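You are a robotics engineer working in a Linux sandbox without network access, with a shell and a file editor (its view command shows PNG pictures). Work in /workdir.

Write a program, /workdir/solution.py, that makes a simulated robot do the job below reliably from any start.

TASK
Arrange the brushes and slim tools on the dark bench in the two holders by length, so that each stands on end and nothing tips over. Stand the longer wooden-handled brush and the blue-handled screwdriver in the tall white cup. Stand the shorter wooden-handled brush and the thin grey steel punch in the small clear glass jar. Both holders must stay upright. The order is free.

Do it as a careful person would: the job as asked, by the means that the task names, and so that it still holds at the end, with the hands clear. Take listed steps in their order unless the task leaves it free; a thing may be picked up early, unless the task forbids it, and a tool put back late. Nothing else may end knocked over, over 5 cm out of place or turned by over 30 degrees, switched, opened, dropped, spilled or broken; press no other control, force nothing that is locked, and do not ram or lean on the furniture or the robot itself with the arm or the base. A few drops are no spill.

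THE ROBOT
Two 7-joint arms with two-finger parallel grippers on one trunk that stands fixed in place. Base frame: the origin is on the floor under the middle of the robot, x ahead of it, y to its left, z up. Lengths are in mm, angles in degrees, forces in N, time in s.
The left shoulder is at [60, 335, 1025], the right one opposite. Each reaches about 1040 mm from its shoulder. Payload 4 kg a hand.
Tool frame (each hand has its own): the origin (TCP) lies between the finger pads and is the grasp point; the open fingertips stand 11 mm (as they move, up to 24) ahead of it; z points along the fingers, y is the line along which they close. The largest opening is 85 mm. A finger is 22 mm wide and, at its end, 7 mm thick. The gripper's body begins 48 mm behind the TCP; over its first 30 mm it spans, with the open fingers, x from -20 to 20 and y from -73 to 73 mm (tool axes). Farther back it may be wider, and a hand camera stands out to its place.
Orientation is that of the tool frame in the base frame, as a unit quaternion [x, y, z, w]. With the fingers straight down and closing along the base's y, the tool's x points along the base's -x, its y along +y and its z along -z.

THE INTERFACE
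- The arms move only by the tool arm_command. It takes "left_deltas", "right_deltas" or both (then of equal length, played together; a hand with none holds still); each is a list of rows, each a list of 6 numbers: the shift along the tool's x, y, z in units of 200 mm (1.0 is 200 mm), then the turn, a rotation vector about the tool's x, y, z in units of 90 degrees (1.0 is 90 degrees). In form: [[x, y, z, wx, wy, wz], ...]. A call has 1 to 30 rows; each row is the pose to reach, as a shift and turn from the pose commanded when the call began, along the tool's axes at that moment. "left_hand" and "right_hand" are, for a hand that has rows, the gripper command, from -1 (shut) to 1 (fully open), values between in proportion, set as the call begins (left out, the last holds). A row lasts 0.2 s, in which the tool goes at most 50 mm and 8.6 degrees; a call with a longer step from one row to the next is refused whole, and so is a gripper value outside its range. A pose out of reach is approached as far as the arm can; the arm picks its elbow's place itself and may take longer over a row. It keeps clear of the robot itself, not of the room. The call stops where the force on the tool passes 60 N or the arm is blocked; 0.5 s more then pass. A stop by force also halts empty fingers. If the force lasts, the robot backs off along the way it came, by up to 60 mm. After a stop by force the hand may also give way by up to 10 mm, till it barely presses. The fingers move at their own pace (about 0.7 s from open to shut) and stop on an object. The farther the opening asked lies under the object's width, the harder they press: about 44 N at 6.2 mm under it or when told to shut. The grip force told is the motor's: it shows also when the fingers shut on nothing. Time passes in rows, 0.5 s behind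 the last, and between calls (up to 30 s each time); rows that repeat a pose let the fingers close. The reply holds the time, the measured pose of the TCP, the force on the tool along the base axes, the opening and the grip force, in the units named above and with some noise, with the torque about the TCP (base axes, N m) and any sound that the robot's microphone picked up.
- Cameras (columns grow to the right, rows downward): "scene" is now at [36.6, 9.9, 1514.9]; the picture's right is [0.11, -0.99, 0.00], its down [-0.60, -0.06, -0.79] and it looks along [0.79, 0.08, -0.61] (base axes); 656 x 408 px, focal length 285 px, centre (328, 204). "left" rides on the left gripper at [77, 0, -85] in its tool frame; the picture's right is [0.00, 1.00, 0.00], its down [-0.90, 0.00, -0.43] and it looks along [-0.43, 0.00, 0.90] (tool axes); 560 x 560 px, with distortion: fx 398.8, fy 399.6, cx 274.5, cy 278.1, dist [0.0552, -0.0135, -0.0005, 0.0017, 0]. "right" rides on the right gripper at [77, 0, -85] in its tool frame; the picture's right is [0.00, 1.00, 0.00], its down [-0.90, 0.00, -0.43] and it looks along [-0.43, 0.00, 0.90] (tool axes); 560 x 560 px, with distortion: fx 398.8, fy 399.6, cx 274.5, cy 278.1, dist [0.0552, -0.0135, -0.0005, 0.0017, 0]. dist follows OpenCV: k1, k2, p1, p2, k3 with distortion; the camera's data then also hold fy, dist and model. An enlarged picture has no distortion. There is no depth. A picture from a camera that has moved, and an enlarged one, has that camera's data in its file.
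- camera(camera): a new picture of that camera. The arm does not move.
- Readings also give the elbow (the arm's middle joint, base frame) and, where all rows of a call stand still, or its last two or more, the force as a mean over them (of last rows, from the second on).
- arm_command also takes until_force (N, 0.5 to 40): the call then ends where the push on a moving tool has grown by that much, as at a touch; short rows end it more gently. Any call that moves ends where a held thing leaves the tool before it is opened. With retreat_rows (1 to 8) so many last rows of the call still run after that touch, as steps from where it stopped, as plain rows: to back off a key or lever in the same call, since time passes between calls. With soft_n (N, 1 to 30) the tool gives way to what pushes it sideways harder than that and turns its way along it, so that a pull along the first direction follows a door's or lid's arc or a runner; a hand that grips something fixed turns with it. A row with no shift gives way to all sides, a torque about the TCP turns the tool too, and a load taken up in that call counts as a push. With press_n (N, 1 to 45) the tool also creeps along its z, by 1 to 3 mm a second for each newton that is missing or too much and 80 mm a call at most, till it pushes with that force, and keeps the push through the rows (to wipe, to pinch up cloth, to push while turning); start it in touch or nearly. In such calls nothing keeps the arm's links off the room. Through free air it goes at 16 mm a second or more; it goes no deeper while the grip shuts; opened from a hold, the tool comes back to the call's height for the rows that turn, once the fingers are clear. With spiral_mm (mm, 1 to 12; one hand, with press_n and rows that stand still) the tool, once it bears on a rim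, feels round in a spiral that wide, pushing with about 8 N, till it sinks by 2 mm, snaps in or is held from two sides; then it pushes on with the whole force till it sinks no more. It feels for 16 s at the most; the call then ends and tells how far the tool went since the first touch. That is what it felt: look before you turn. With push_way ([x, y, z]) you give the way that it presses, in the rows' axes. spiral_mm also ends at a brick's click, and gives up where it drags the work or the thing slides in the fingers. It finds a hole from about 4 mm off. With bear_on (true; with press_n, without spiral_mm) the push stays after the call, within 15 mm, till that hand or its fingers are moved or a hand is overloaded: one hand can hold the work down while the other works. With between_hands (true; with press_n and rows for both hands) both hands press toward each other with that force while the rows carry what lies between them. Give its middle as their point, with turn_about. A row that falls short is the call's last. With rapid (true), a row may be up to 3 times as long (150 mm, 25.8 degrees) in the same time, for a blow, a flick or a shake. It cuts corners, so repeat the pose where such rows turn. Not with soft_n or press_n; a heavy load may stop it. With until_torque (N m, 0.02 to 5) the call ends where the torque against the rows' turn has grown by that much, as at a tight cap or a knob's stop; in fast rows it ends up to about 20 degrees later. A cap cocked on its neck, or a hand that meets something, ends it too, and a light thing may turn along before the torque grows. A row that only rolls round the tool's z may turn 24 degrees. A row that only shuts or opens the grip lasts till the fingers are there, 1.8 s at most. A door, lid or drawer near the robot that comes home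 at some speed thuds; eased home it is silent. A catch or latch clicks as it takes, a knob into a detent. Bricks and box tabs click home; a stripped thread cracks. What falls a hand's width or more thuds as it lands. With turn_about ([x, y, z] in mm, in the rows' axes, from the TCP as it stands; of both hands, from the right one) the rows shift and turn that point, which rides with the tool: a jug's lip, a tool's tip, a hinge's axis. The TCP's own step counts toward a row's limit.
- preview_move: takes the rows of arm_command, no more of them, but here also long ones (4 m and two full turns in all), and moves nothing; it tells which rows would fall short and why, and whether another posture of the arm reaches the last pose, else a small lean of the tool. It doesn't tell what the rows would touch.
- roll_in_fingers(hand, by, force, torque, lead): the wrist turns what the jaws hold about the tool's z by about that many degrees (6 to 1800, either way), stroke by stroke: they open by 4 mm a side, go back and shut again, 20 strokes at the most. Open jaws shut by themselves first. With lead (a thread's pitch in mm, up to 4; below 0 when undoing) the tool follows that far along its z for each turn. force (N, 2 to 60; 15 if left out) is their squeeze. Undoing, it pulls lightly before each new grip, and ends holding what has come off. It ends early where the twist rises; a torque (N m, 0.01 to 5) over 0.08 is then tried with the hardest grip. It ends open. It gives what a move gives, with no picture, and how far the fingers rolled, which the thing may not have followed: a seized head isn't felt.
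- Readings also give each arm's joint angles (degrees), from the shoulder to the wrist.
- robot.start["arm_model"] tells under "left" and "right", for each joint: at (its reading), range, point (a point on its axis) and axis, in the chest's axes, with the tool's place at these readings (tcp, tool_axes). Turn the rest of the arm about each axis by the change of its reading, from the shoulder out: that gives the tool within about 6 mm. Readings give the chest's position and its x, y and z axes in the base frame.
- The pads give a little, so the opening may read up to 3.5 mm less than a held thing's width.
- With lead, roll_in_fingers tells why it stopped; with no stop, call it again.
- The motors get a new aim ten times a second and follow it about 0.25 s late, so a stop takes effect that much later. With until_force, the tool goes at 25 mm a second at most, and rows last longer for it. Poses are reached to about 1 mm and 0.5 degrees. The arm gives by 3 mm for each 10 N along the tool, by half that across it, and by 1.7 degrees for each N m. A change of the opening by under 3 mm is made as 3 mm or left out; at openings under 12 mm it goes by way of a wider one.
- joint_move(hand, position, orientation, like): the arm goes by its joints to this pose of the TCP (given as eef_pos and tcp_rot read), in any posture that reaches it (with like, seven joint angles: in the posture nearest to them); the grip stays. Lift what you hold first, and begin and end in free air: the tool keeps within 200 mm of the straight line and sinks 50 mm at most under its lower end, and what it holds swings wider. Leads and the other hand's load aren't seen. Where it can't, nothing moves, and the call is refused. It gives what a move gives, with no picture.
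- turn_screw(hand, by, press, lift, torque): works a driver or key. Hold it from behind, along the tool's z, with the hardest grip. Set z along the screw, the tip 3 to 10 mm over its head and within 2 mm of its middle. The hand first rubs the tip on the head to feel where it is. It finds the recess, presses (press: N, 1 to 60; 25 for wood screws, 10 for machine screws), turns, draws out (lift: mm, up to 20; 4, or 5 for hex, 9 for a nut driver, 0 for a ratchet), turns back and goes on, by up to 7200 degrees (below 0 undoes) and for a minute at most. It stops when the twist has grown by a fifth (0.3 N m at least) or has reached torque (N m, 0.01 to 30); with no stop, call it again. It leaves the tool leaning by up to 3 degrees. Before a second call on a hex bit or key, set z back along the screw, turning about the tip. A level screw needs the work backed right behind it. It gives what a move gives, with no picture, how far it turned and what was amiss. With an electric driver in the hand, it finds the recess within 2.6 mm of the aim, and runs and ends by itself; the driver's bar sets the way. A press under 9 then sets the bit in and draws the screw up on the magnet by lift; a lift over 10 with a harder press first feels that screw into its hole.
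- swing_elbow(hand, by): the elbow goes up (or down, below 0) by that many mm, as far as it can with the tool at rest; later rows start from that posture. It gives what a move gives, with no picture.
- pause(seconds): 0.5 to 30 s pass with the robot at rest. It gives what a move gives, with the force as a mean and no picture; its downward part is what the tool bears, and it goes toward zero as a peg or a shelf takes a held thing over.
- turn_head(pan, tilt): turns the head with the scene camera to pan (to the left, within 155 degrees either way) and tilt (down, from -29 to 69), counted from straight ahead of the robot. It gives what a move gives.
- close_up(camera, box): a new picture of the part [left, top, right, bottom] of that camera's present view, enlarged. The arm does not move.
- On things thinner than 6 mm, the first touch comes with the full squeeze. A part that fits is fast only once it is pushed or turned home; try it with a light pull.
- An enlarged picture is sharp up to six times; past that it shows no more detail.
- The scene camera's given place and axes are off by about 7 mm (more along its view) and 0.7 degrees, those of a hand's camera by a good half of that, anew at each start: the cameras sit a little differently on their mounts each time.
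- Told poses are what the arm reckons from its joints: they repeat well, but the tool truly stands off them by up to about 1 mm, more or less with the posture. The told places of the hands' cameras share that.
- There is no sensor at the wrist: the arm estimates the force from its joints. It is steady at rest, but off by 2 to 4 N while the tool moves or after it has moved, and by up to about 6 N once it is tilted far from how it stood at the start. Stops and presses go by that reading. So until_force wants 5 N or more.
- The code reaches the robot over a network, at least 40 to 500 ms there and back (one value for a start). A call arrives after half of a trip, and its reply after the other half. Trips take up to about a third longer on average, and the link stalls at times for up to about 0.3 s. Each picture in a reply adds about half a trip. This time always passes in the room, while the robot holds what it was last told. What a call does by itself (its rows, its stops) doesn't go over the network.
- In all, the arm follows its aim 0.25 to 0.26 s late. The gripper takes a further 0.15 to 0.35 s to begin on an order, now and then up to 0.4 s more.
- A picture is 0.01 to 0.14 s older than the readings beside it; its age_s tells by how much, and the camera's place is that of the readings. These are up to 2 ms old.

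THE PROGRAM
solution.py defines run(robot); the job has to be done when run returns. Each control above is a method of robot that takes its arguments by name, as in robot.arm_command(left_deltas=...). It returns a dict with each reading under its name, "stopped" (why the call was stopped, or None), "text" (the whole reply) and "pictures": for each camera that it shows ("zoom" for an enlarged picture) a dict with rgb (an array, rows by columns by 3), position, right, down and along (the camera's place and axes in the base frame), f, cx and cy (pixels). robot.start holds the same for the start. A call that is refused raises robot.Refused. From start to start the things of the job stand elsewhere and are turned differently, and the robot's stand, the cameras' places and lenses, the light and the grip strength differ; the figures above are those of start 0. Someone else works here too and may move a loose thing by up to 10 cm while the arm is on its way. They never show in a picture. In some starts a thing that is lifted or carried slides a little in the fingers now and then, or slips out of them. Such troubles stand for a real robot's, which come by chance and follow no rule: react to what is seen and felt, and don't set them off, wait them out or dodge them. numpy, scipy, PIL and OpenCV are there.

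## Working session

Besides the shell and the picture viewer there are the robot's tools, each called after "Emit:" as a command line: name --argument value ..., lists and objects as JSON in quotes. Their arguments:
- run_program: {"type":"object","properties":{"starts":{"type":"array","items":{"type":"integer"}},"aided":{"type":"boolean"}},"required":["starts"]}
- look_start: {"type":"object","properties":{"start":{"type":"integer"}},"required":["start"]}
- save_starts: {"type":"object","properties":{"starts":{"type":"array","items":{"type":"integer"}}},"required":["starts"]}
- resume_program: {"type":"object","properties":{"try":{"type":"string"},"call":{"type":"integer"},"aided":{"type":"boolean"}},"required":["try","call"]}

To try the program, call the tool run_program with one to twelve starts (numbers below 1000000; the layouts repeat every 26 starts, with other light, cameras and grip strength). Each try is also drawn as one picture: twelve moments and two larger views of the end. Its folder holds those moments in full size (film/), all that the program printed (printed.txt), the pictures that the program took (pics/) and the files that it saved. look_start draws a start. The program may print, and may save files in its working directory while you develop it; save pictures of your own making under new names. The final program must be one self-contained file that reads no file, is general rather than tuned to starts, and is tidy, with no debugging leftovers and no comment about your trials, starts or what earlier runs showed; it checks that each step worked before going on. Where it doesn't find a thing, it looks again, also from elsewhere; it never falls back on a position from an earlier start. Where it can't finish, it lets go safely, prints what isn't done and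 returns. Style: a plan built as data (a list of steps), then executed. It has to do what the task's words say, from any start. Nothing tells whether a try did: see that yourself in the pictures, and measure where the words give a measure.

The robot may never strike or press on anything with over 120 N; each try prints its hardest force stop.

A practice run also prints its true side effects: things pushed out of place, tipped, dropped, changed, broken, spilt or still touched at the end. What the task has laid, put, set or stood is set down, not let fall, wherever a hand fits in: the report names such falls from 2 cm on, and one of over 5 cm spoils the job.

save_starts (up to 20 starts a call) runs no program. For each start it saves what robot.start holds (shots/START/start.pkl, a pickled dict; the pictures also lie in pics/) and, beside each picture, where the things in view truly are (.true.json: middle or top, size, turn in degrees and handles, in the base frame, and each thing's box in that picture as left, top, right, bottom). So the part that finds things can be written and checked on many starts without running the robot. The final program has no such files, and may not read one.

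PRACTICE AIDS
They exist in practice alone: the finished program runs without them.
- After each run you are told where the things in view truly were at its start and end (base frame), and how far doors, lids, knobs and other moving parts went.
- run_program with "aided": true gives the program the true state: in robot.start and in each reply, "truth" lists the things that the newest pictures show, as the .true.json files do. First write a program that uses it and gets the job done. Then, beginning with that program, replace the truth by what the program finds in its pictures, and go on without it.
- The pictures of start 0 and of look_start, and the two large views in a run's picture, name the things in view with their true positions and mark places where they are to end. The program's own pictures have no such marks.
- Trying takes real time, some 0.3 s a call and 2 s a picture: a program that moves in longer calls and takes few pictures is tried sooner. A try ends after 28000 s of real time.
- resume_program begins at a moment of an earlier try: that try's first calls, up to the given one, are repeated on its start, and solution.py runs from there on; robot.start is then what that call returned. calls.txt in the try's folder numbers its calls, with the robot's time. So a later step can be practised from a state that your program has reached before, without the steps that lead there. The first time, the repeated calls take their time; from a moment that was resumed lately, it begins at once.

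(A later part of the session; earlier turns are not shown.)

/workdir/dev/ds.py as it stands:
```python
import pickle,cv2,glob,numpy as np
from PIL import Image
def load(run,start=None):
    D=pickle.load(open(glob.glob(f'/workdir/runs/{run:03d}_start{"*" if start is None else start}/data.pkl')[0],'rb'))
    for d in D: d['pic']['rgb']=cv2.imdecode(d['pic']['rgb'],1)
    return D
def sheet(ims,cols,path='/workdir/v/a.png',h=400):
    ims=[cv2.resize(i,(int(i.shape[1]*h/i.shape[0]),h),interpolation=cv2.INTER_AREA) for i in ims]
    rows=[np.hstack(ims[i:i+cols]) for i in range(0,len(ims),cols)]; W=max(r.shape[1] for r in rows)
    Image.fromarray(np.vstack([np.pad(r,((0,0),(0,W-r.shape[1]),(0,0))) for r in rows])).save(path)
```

View /workdir/v/a.png

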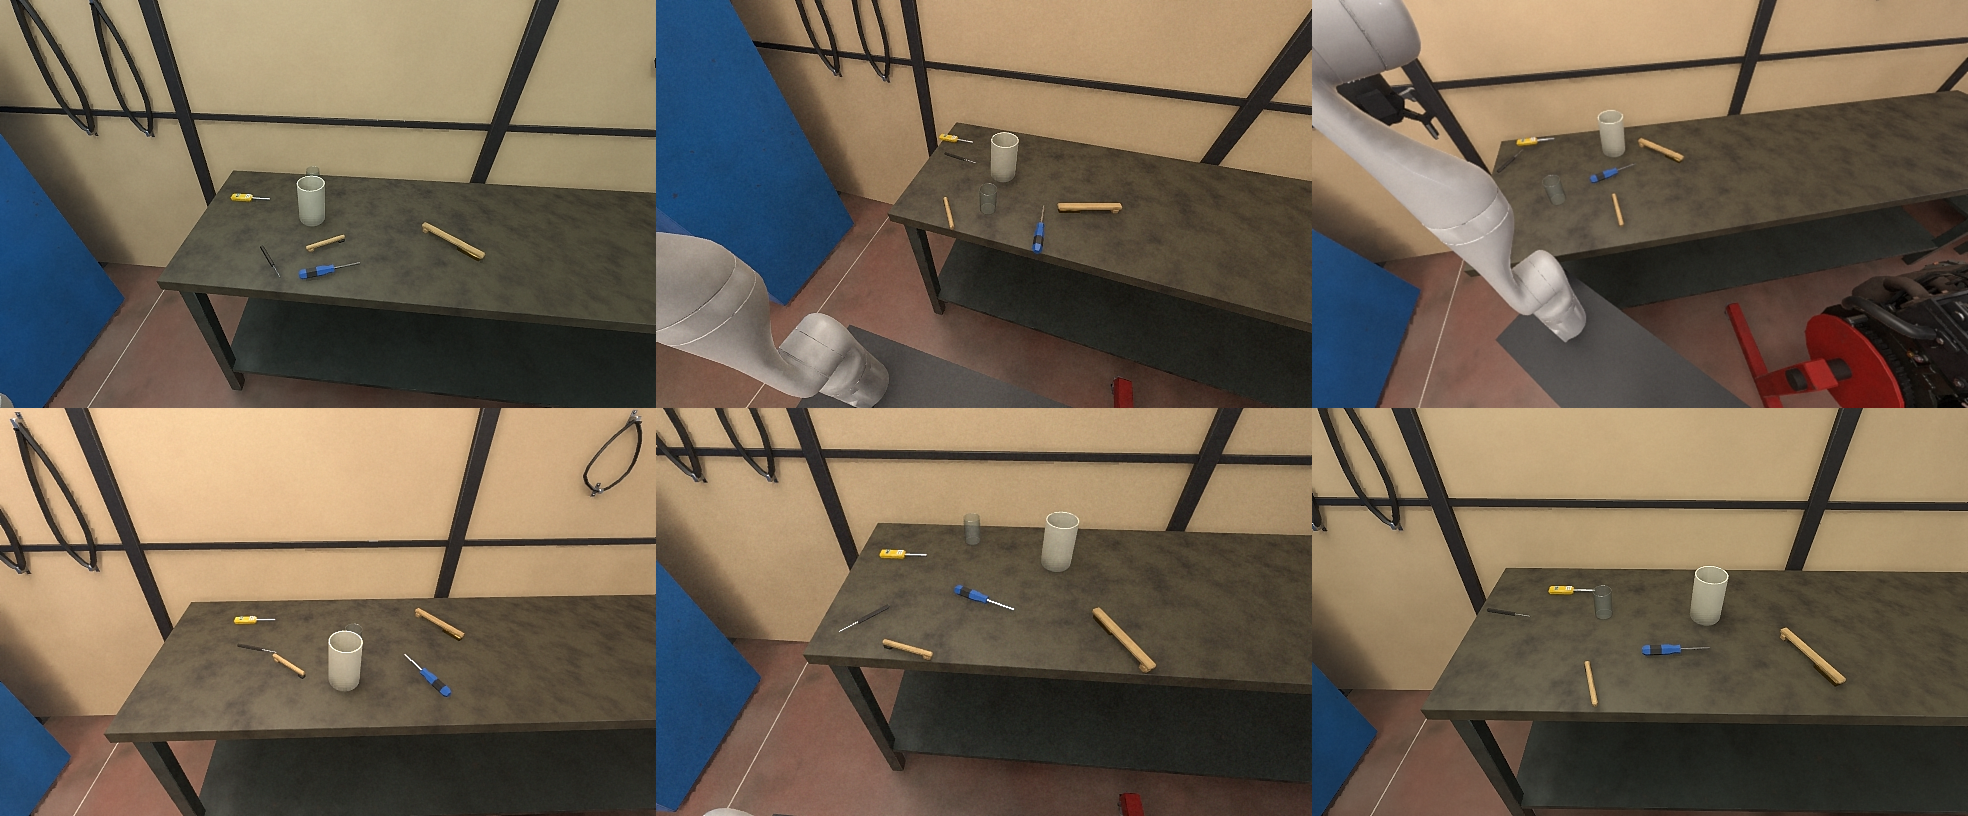

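View /workdir/v/b.png

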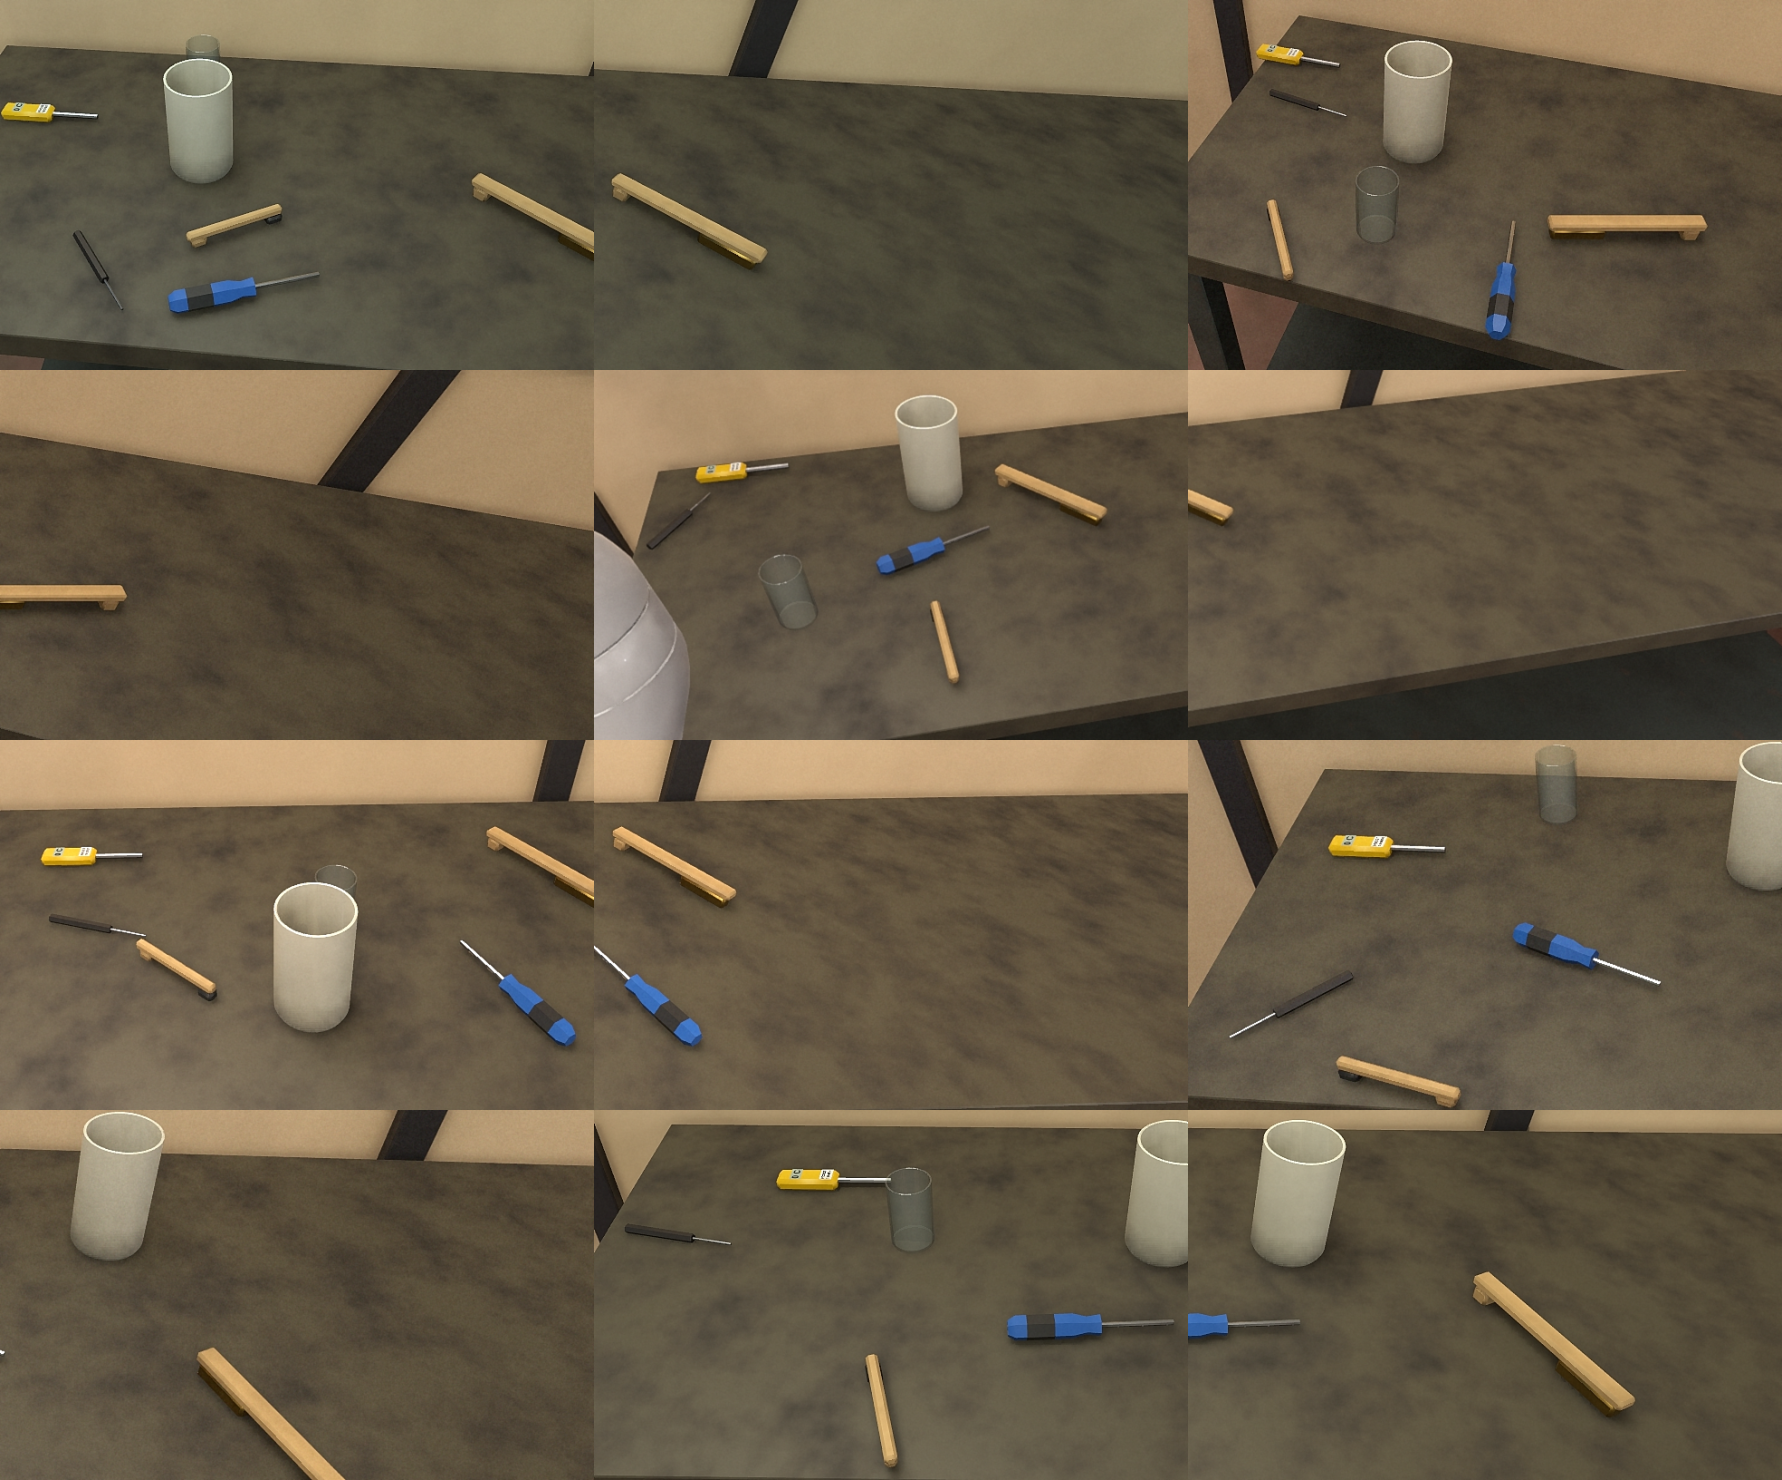

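```bash
cd /workdir && grep -n -B3 -A8 "closed punch" runs/010_start10/trace.txt | cut -c1-260 | head -40; echo; grep -n -A9 "lifted long brush" runs/010_start7/trace.txt | cut -c1-330 | head -12; grep -A8 TROUBLE runs/010_start7/printed.txt runs/010_start10/printed.txt | cut -c1-140
```

```text
71-136.8 arm_command left [624.4, 351.4, 886.3] e[0.  0.  0.1] q[2.0, 47.5, 1.2, 64.6, 6.3, 75.1, -138.0] ez1309 w30.4 gf0.0 F[-1.0, -1.8, -1.5] 
72---- picture 20 open punch
73-138.5 arm_command left [626.5, 351.4, 894.3] e[2.1 0.  8.1] q[2.0, 46.8, 1.2, 64.2, 6.2, 75.4, -138.0] ez1313 w5.5 gf21.4 F[-0.1, -0.1, 10.1] 
74:--- picture 21 closed punch
75-139.6 arm_command left [624.1, 352.3, 911.1] e[ -0.3   0.7 -15.6] q[2.0, 46.2, 1.5, 62.4, 6.0, 78.6, -137.5] ez1316 w0.0 gf16.6 F[-0.1, -1.8, -0.2] ['stopped in row 4 (left hand): the held thing left the tool; the commanded pose is now the measured one']
76-144.6 arm_command left [624.2, 352.0, 1120.3] e[  0.1  -0.3 -29.7] q[3.3, 47.0, 9.7, 21.8, 0.5, 118.1, -130.9] ez1311 w0.0 gf16.2 F[1.0, -1.8, -1.7] ['left hand out of reach, approached as far as the arm can: row 22 (row 22: joint 6 at its end (1 is at the 
77-147.6 joint_move left [495.7, 594.3, 1160.9] e[ 0.1 -0.2  0.6] q[-26.4, 33.7, 7.3, 39.0, 0.0, 111.9, -86.4] dq1 ez1374 w0.0 gf16.4 F[-0.4, 0.0, 0.8] 
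78-150.6 joint_move left [288.7, 706.3, 1179.5] e[-0.2  0.  -0.2] q[-55.2, 20.2, 4.5, 57.1, -0.1, 105.0, -42.8] dq1 ez1420 w0.0 gf16.8 F[0.0, -0.7, -0.8] 
79-153.6 joint_move left [90.3, 688.7, 1177.7] e[-0.7 -0.3 -0.1] q[-79.4, 6.5, 7.3, 75.3, -1.0, 98.2, 1.4] dq7 ez1443 w0.0 gf16.7 F[-0.3, -1.8, -0.7] 
80---- picture 22 wide None
81---- picture 23 tile None
82---- picture 24 tile None
--
98-187.7 arm_command left [625.4, 351.8, 886.4] e[ 0.  -0.2  0.3] q[1.4, 47.6, -0.1, 64.3, 7.3, 75.2, -138.6] ez1309 w30.4 gf0.1 F[1.0, -0.9, -0.8] 
99---- picture 28 open punch
100-189.4 arm_command left [625.5, 351.8, 887.3] e[ 0.1 -0.2  1.2] q[1.4, 47.5, -0.1, 64.3, 7.3, 75.3, -138.6] ez1309 w10.4 gf22.8 F[1.5, -1.8, 1.9] 
101:--- picture 29 closed punch
102-191.3 arm_command left [625.0, 351.5, 926.6] e[-0.4 -0.1 -0.1] q[1.5, 46.0, 0.3, 59.9, 6.7, 81.8, -137.9] ez1317 w10.4 gf22.8 F[-0.3, -0.7, -3.2] 
103---- picture 30 raised punch
104-193.0 arm_command left [625.9, 350.8, 1016.7] e[ 0.5 -0.8 -0. ] q[2.0, 43.8, 1.4, 47.4, 5.9, 96.3, -135.9] ez1328 w10.4 gf23.0 F[2.0, -1.6, -2.5] 
105---- picture 31 lifted punch
106-196.9 joint_move left [773.7, 233.2, 998.7] e[ 0.3 -0.2 -0.4] q[13.2, 45.1, 7.6, 51.3, 0.0, 63.1, -81.2] dq1 ez1321 w10.4 gf22.1 F[-2.2, -0.7, -1.7] 
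107-200.4 joint_move left [869.1, 81.5, 1052.1] e[-0.5 -0.3 -0.3] q[24.3, 46.6, 12.6, 54.7, -5.6, 30.5, -27.4] dq1 ez1313 w10.4 gf23.1 F[-3.2, -2.3, 0.0] 
108---- picture 32 holder jar
109-203.4 joint_move left [860.4, 144.2, 1010.5] e[-0.2  0.4 -0.4] q[25.8, 48.1, 10.0, 59.0, 29.8, 33.8, 2.7] dq2 ez1305 w10.4 gf22.6 F[-1.4, -3.2, 0.5] 

111:--- picture 37 lifted long brush
112-194.8 joint_move left [699.7, 388.6, 1031.0] e[  4.  -29.8 -10.8] q[10.6, 49.0, 9.5, 40.4, 20.5, 90.6, -66.4] dq26 ez1300 w0.0 gf23.2 F[0.8, 2.0, -0.4] ['heard: thud', 'stopped (left hand): the held thing left the tool; the commanded pose is now the measured one']
113-198.0 arm_command left [698.5, 387.5, 1130.9] e[ -1.2  -1.1 -19.1] q[8.4, 57.5, 31.1, 2.2, 1.1, 117.3, -53.8] ez1248 w0.0 gf24.2 F[-0.1, 0.5, -0.5] ['left hand out of reach, approached as far as the arm can: row 11 (row 11: joint 4, 6 at its end (1 is at the shoulder); short by 8.0 mm and 0.0 degrees)']
114-200.3 joint_move left [521.8, 667.1, 1174.1] e[-0.4  0.3 -0.1] q[-23.2, 40.2, 21.3, 26.6, 0.4, 111.0, -35.0] dq1 ez1345 w0.0 gf24.0 F[-0.5, 0.1, -0.1] 
115-202.5 joint_move left [280.6, 753.5, 1189.1] e[ 0.2 -0.2  0.5] q[-53.6, 23.3, 11.5, 51.0, 0.0, 104.3, -17.1] dq1 ez1411 w0.0 gf23.7 F[0.4, 0.0, -1.5] 
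116-204.8 joint_move left [90.1, 688.9, 1177.8] e[-0.9 -0.1  0. ] q[-81.4, 6.5, 5.0, 75.4, -0.8, 98.1, 1.1] dq5 ez1443 w0.0 gf23.7 F[-1.0, 0.7, -1.0] 
117---- picture 38 wide None
118---- picture 39 tile None
119-207.5 arm_command left [90.4, 689.2, 1177.7] e[-0.6  0.2 -0.1] q[-81.3, 6.6, 5.0, 75.3, -0.7, 98.1, 1.1] ez1443 w85.2 gf0.0 F[-1.1, 0.6, -1.1] 
120-210.6 joint_move left [323.5, 717.6, 1154.6] e[-0.6  0.6 -0. ] q[-55.1, 14.1, 0.8, 71.1, 0.2, 85.0, 0.7] dq2 ez1433 w85.2 gf0.1 F[-1.0, -0.5, -2.0] 
--
138:--- picture 46 lifted long brush
runs/010_start7/printed.txt:TROUBLE the long brush slipped out of the fingers
runs/010_start7/printed.txt-   survey short brush [317.0, 600.0, 929.0] 47.0 84 [862.0, 995.0]
runs/010_start7/printed.txt-   survey jar [306.0, 590.0, 905.0] -173.0 0 [860.0, 950.0]
runs/010_start7/printed.txt-   survey punch [291.0, 588.0, 933.0] -7.0 99 [863.0, 1004.0]
runs/010_start7/printed.txt-   survey long brush [710.0, 480.0, 875.0] -116.0 0 [860.0, 890.0]
runs/010_start7/printed.txt-   survey cup [618.0, 599.0, 935.0] 81.0 0 [860.0, 1010.0]
runs/010_start7/printed.txt-   survey screwdriver [510.0, 513.0, 872.0] -26.0 0 [860.0, 884.0]
runs/010_start7/printed.txt-long brush Style(hand='left', foot=-1, tilt=35, skew=0, middle=False)
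runs/010_start7/printed.txt-   open    off [-0.2 -0.1  0.2] w 40.4 yaw -116.0 tilt 0 z [860.0, 890.0]
--
runs/010_start10/printed.txt:TROUBLE the punch slipped out of the fingers
runs/010_start10/printed.txt-   survey short brush [971.0, 149.0, 929.0] -108.0 91 [864.0, 995.0]
runs/010_start10/printed.txt-   survey jar [968.0, 139.0, 905.0] 44.0 0 [860.0, 950.0]
runs/010_start10/printed.txt-   survey punch [593.0, 384.0, 865.0] 135.0 0 [860.0, 870.0]
runs/010_start10/printed.txt-   survey long brush [559.0, -262.0, 875.0] 29.0 0 [860.0, 890.0]
runs/010_start10/printed.txt-   survey cup [864.0, -129.0, 935.0] -70.0 0 [860.0, 1010.0]
runs/010_start10/printed.txt-   survey screwdriver [678.0, 77.0, 872.0] -114.0 0 [860.0, 884.0]
runs/010_start10/printed.txt-   in holder short brush [971.0, 149.0, 929.0] -108.0 91 [864.0, 995.0] expected [974. 149. 930.]
runs/010_start10/printed.txt-punch Style(hand='left', foot=1, tilt=10, skew=0, middle=False)
```

```bash
cd /workdir && cat > /tmp/s1.py <<'E'
import sys; sys.path.insert(0,'/workdir/dev')
from ds import *
Ds=[load(10,s) for s in (0,7,8,10)]
sheet([d['pic']['rgb'] for D in Ds for d in D if d['kind']=='holder' and not d.get('load') and any(h==d['name'] for h in d['inside'].values())][:20],6,h=320)
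print(Ds[0][5]['pic'].keys(), {k:v for k,v in Ds[0][5]['pic'].items() if k!='rgb'}, {k:v for k,v in Ds[0][1]['pic'].items() if k!='rgb'})
E
python3 /tmp/s1.py
```

```text
dict_keys(['position', 'right', 'down', 'along', 'f', 'cx', 'cy', 'fy', 'dist', 'model', 'age_s', 'rgb']) {'position': array([ 637.3,  110.3, 1038.9]), 'right': array([-0.873 , -0.4878,  0.0012]), 'down': array([-0.4878,  0.8728, -0.0216]), 'along': array([ 0.0095, -0.0195, -0.9998]), 'f': 398.8, 'cx': 274.5, 'cy': 278.1, 'fy': 399.6, 'dist': array([ 0.0552, -0.0135, -0.0005,  0.0017,  0.    ]), 'model': 'radial', 'age_s': 0.051} {'position': array([  36.6,    9.9, 1514.9]), 'right': array([ 0.1055, -0.9944,  0.    ]), 'down': array([-0.605 , -0.0642, -0.7936]), 'along': array([ 0.7892,  0.0837, -0.6084]), 'f': 775.9, 'cx': 265.4, 'cy': 141.4, 'age_s': 0.041}
```

View /workdir/v/a.png

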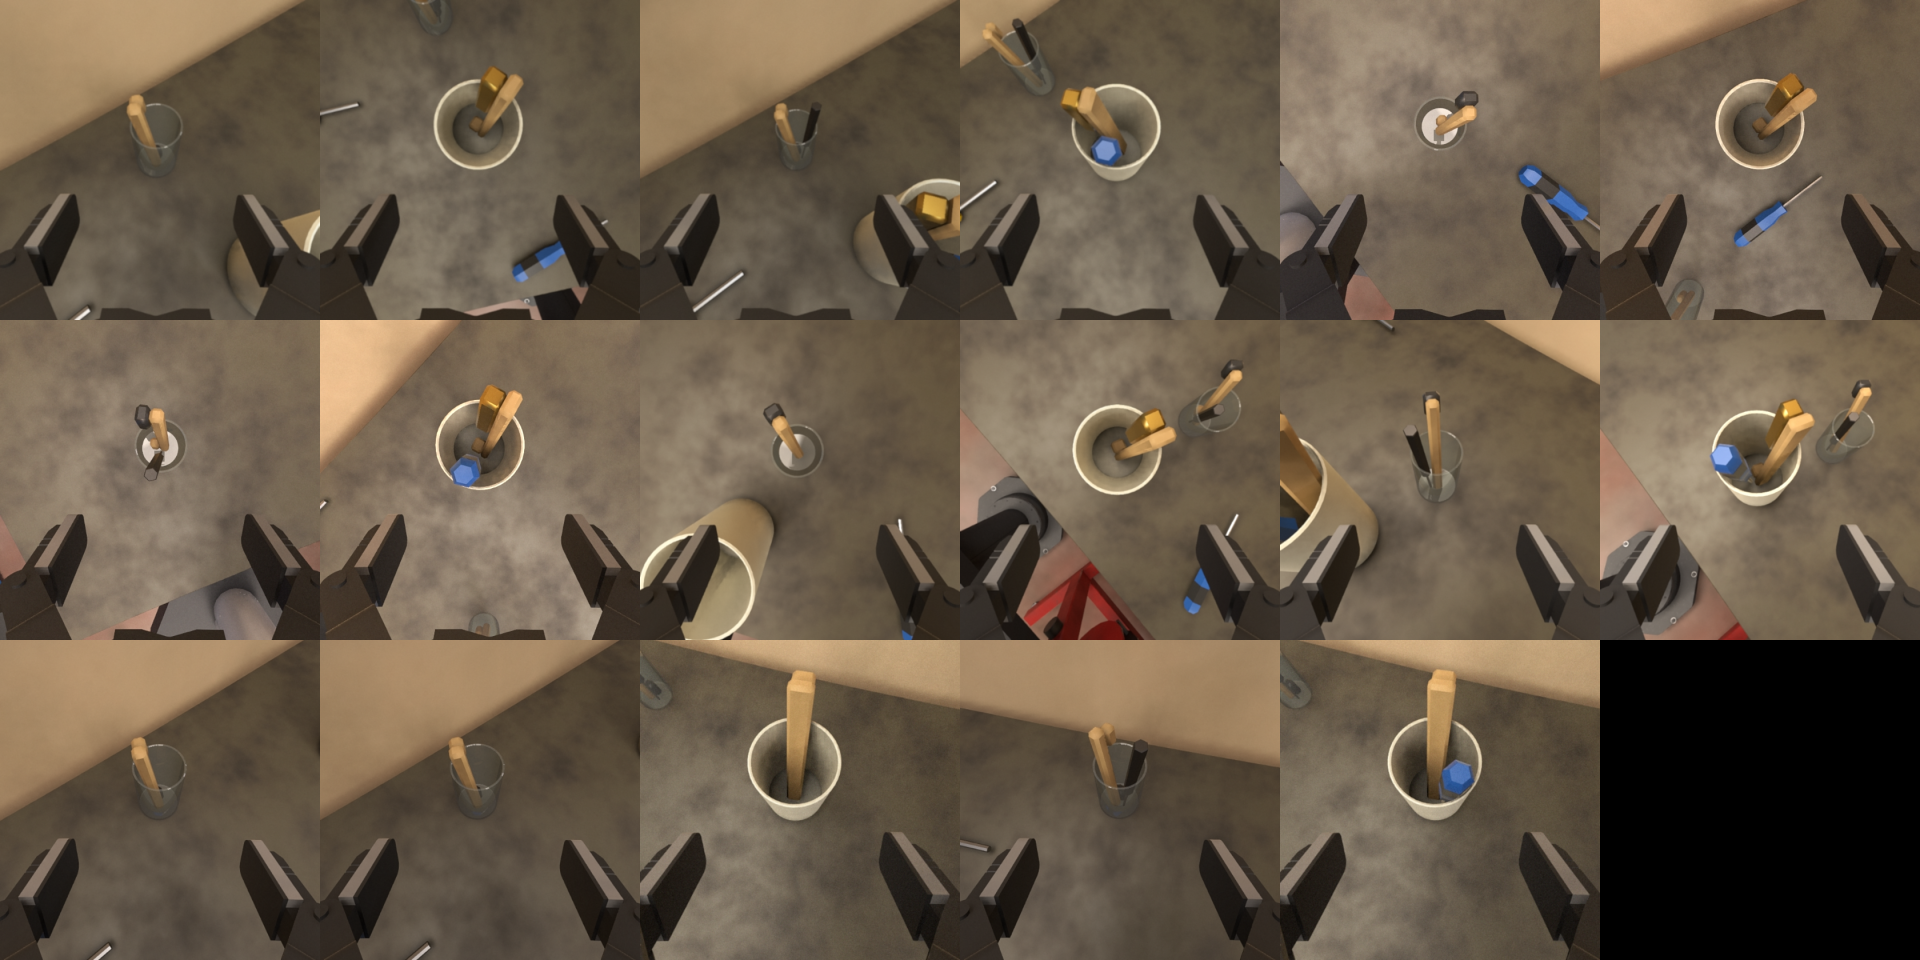

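```bash
cd /workdir && cat > /tmp/s1.py <<'E'
import sys; sys.path.insert(0,'/workdir/dev')
from ds import *
D=load(10,10); E=load(10,7)
sheet([D[i]['pic']['rgb'][230:500,140:410] for i in (20,21,28,29)]+[d['pic']['rgb'][230:500,140:410] for d in E if d['name']=='punch' and d['kind'] in('open','closed')],3,h=540)
for i in (20,21,28,29): print(D[i]['truth']['punch'], D[i]['poses']['left'][:3,3], D[i]['widths'])
E
python3 /tmp/s1.py; sed -n 66,73p runs/010_start10/trace.txt | cut -c1-300; grep -B3 -A1 "open punch" runs/010_start{0,7,8,11}/trace.txt | cut -c1-200
```

```text
{'name': 'pin punch', 'centre': [592.0, 384.0, 865.0], 'size': [140.0, 12.0, 10.0], 'yaw': 135.0, 'tilt': 0, 'foot_top_z': [860.0, 870.0]} [624.4 351.4 886.3] {'left': 30.4, 'right': 85.3}
{'name': 'pin punch', 'centre': [593.0, 384.0, 865.0], 'size': [140.0, 12.0, 10.0], 'yaw': 135.0, 'tilt': 0, 'foot_top_z': [860.0, 870.0]} [626.5 351.4 894.3] {'left': 5.5, 'right': 85.3}
{'name': 'pin punch', 'centre': [593.0, 384.0, 865.0], 'size': [140.0, 12.0, 10.0], 'yaw': 135.0, 'tilt': 0, 'foot_top_z': [860.0, 870.0]} [625.4 351.8 886.4] {'left': 30.4, 'right': 85.3}
{'name': 'pin punch', 'centre': [594.0, 384.0, 866.0], 'size': [140.0, 12.0, 10.0], 'yaw': 135.0, 'tilt': 32, 'foot_top_z': [858.0, 874.0]} [625.5 351.8 887.3] {'left': 10.4, 'right': 85.3}
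128.0 arm_command left [624.4, 351.0, 1016.4] e[ 0.  -0.6 -0.3] q[1.4, 43.1, -0.1, 48.9, 7.0, 95.1, -136.3] ez1332 w30.4 gf0.1 F[-0.2, -1.5, -2.1] 
129.6 arm_command left [624.0, 351.2, 926.8] e[-0.4 -0.4  0.1] q[1.8, 45.4, 0.7, 61.0, 6.5, 80.8, -137.6] ez1320 w30.4 gf0.1 F[1.2, -1.4, -0.7] 
--- picture 19 lying punch
131.9 arm_command left [624.4, 351.7, 892.7] e[ 0.   0.1 -0. ] q[2.0, 47.1, 1.0, 64.0, 6.4, 76.0, -138.0] ez1311 w30.4 gf0.0 F[0.0, -1.4, 0.3] 
135.8 arm_command left [624.4, 351.4, 885.2] e[ 0.  -0.2 10.5] q[2.0, 47.5, 1.2, 64.6, 6.3, 75.0, -138.0] ez1309 w30.4 gf0.3 F[-0.8, -2.3, 0.9] ["stopped in row 16 (left hand): the force on the tool changed by as much as was asked; the commanded pose now lies on the row's line, as far along as the t
136.8 arm_command left [624.4, 351.4, 886.3] e[0.  0.  0.1] q[2.0, 47.5, 1.2, 64.6, 6.3, 75.1, -138.0] ez1309 w30.4 gf0.0 F[-1.0, -1.8, -1.5] 
--- picture 20 open punch
138.5 arm_command left [626.5, 351.4, 894.3] e[2.1 0.  8.1] q[2.0, 46.8, 1.2, 64.2, 6.2, 75.4, -138.0] ez1313 w5.5 gf21.4 F[-0.1, -0.1, 10.1] 
runs/010_start0/trace.txt-138.6 arm_command left [604.7, 274.4, 892.9] e[-0.4  0.2  0.2] q[0.8, 45.2, -2.6, 68.2, -4.9, 74.2, 140.8] ez1322 w30.4 gf0.1 F[-0.7, 0.7, -1.6] 
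runs/010_start0/trace.txt-142.5 arm_command left [605.6, 274.4, 885.4] e[ 0.5  0.2 10.7] q[0.7, 45.7, -2.7, 68.5, -4.8, 73.3, 140.8] ez1319 w30.4 gf0.0 F[0.4, 0.6, 0.1] ["stopped in row 15 (left hand)
runs/010_start0/trace.txt-144.0 arm_command left [605.4, 274.4, 886.4] e[-0.2 -0.   0. ] q[0.7, 45.6, -2.7, 68.5, -4.8, 73.4, 140.8] ez1319 w30.4 gf0.1 F[0.3, 0.5, 0.0] 
runs/010_start0/trace.txt:--- picture 20 open punch
runs/010_start0/trace.txt-146.7 arm_command left [605.2, 274.4, 886.8] e[-0.4 -0.   0.4] q[0.7, 45.6, -2.7, 68.5, -4.8, 73.4, 140.7] ez1320 w10.3 gf43.8 F[0.5, 0.4, -0.2] 
--
runs/010_start7/trace.txt-113.2 arm_command left [285.8, 879.6, 892.9] e[-0.1  0.5 -0.2] q[-87.1, 40.5, -4.5, 88.9, -42.9, 47.5, 100.7] ez1345 w30.4 gf0.1 F[-0.7, 0.6, 0.9] 
runs/010_start7/trace.txt-117.4 arm_command left [286.1, 879.2, 885.8] e[ 0.2  0.1 10.7] q[-87.2, 41.1, -4.8, 89.3, -43.2, 46.6, 101.5] ez1342 w30.4 gf0.1 F[-0.4, 1.1, 0.4] ["stopped in row 17 (left h
runs/010_start7/trace.txt-118.4 arm_command left [286.1, 879.3, 887.1] e[0.  0.1 0.3] q[-87.2, 41.0, -4.8, 89.3, -43.1, 46.7, 101.4] ez1343 w30.4 gf0.1 F[0.0, 0.4, -0.3] 
runs/010_start7/trace.txt:--- picture 20 open punch
runs/010_start7/trace.txt-120.6 arm_command left [286.1, 879.3, 887.0] e[0.  0.1 0.2] q[-87.2, 41.0, -4.8, 89.3, -43.2, 46.7, 101.4] ez1343 w12.0 gf31.0 F[-0.1, 0.4, -0.2] 
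--
runs/010_start8/trace.txt-133.6 arm_command left [766.5, 229.3, 892.0] e[-0.1  0.1 -0.2] q[25.2, 71.7, 0.5, 25.2, 42.1, 90.2, -100.8] ez1157 w30.4 gf0.0 F[-1.8, 0.1, 1.2] 
runs/010_start8/trace.txt-137.7 arm_command left [766.6, 229.1, 885.5] e[ 0.  -0.1 11.3] q[25.2, 72.1, 0.6, 25.5, 42.0, 89.7, -101.2] ez1154 w30.4 gf0.1 F[-1.2, 0.5, 2.7] ["stopped in row 17 (left han
runs/010_start8/trace.txt-139.0 arm_command left [766.6, 229.0, 886.3] e[ 0.  -0.1 -0.2] q[25.2, 72.0, 0.6, 25.6, 42.0, 89.7, -101.2] ez1155 w30.4 gf0.1 F[-1.5, 0.1, 1.7] 
runs/010_start8/trace.txt:--- picture 20 open punch
runs/010_start8/trace.txt-140.9 arm_command left [766.6, 229.0, 886.3] e[ 0.  -0.1 -0.2] q[25.2, 72.0, 0.6, 25.6, 42.0, 89.7, -101.2] ez1155 w11.9 gf38.7 F[-1.5, 0.1, 1.6] 
--
runs/010_start8/trace.txt-201.6 arm_command right [667.0, -200.2, 892.3] e[ 0.2 -0.2 -0.4] q[21.1, 61.3, 35.8, 38.9, 149.0, -95.9, 0.4] ez1223 w30.4 gf0.0 F[0.9, 0.3, -0.5] 
runs/010_start8/trace.txt-205.7 arm_command right [666.9, -199.8, 884.8] e[ 0.1  0.2 10.1] q[21.4, 61.6, 35.9, 39.9, 148.9, -94.8, 0.7] ez1222 w30.4 gf0.0 F[1.7, 1.0, 0.9] ["stopped in row 17 (right h
runs/010_start8/trace.txt-206.7 arm_command right [667.0, -199.8, 885.5] e[ 0.1 -0.  -0.3] q[21.4, 61.5, 35.9, 39.9, 148.9, -94.9, 0.7] ez1222 w30.4 gf0.1 F[1.8, 1.1, 0.2] 
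runs/010_start8/trace.txt:--- picture 27 open punch
runs/010_start8/trace.txt-208.8 arm_command right [667.0, -200.2, 887.8] e[ 0.1 -0.4  2. ] q[21.4, 61.4, 36.0, 39.8, 148.9, -95.0, 0.7] ez1223 w10.6 gf38.5 F[1.0, -0.1, 2.9] 
--
runs/010_start11/trace.txt-150.5 arm_command left [806.7, 409.4, 892.4] e[-0.4  0.1  0.2] q[10.5, 72.5, 2.3, 23.2, 40.9, 84.1, -92.2] ez1151 w30.5 gf0.1 F[0.0, -0.2, 0.6] 
runs/010_start11/trace.txt-155.1 arm_command left [807.0, 409.0, 885.0] e[-0.1 -0.3 10.8] q[10.6, 72.9, 2.5, 23.8, 40.8, 83.5, -92.7] ez1148 w30.5 gf0.1 F[-0.8, -0.2, 1.5] ["stopped in row 19 (left ha
runs/010_start11/trace.txt-156.5 arm_command left [807.2, 409.1, 885.9] e[ 0.2  0.1 -0.1] q[10.6, 72.8, 2.5, 23.7, 40.8, 83.6, -92.6] ez1149 w30.5 gf0.2 F[-0.9, -0.4, 0.2] 
runs/010_start11/trace.txt:--- picture 20 open punch
runs/010_start11/trace.txt-158.8 arm_command left [807.3, 409.0, 886.0] e[0.3 0.  0. ] q[10.6, 72.8, 2.5, 23.7, 40.8, 83.6, -92.6] ez1149 w12.0 gf41.6 F[-0.9, -0.8, 0.0] 
```

View /workdir/v/a.png

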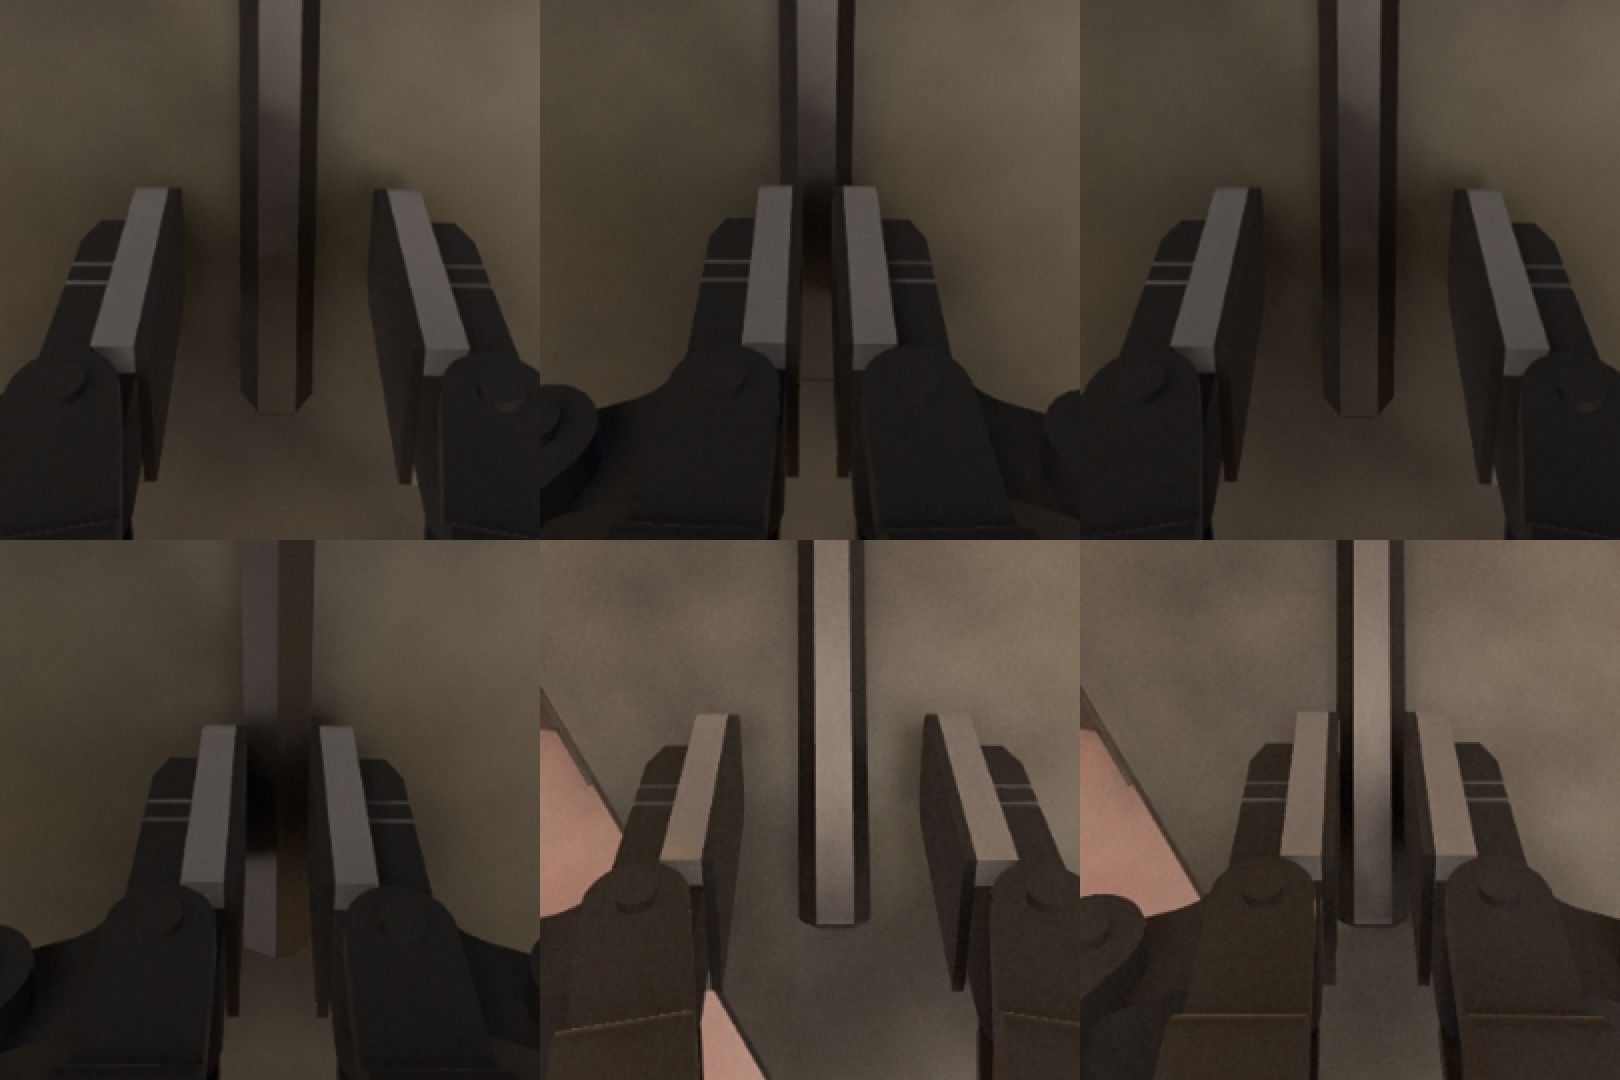

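```bash
cd /workdir
cat > /tmp/s2.py <<'E'
import sys; sys.path.insert(0,'/workdir/dev'); sys.path.insert(0,'/tmp')
from ds import *
from m import *
import matplotlib
E
python3 /tmp/s2.py; cat > /tmp/s2.py <<'E'
import sys; sys.path.insert(0,'/workdir/dev'); sys.path.insert(0,'/tmp')
from ds import *
Ds=[load(9)]+[load(10,s) for s in (0,4,7,8,10,11)]
ims=[]
def rel(rgb,ref):
    L=np.log(cv2.GaussianBlur(rgb.astype(np.float32),(0,0),1.2)+8)-np.log(ref+8)
    return L.mean(2),L[...,0]-L[...,1],L[...,1]-L[...,2]
for D in Ds:
    rgb=D[0]['pic']['rgb']; ref=np.median(rgb[184:224,268:388].reshape(-1,3),0); print(ref)
    v,a,b=rel(rgb,ref)
    g=lambda m,s: cv2.applyColorMap(np.clip(128+m*128/s,0,255).astype(np.uint8),cv2.COLORMAP_TURBO)[...,::-1]
    ims+=[g(v,1.2),g(a,0.25),g(b,0.25)]
sheet(ims[3:18],3,h=360)
E
python3 /tmp/s2.py
```

```text
[98. 87. 68.]
[85. 81. 66.]
[93. 82. 66.]
[96. 85. 69.]
[104.  90.  70.]
[97. 87. 71.]
[89.  81.  61.5]Traceback (most recent call last):
  File "/tmp/s2.py", line 4, in <module>
    import matplotlib
ModuleNotFoundError: No module named 'matplotlib'
```

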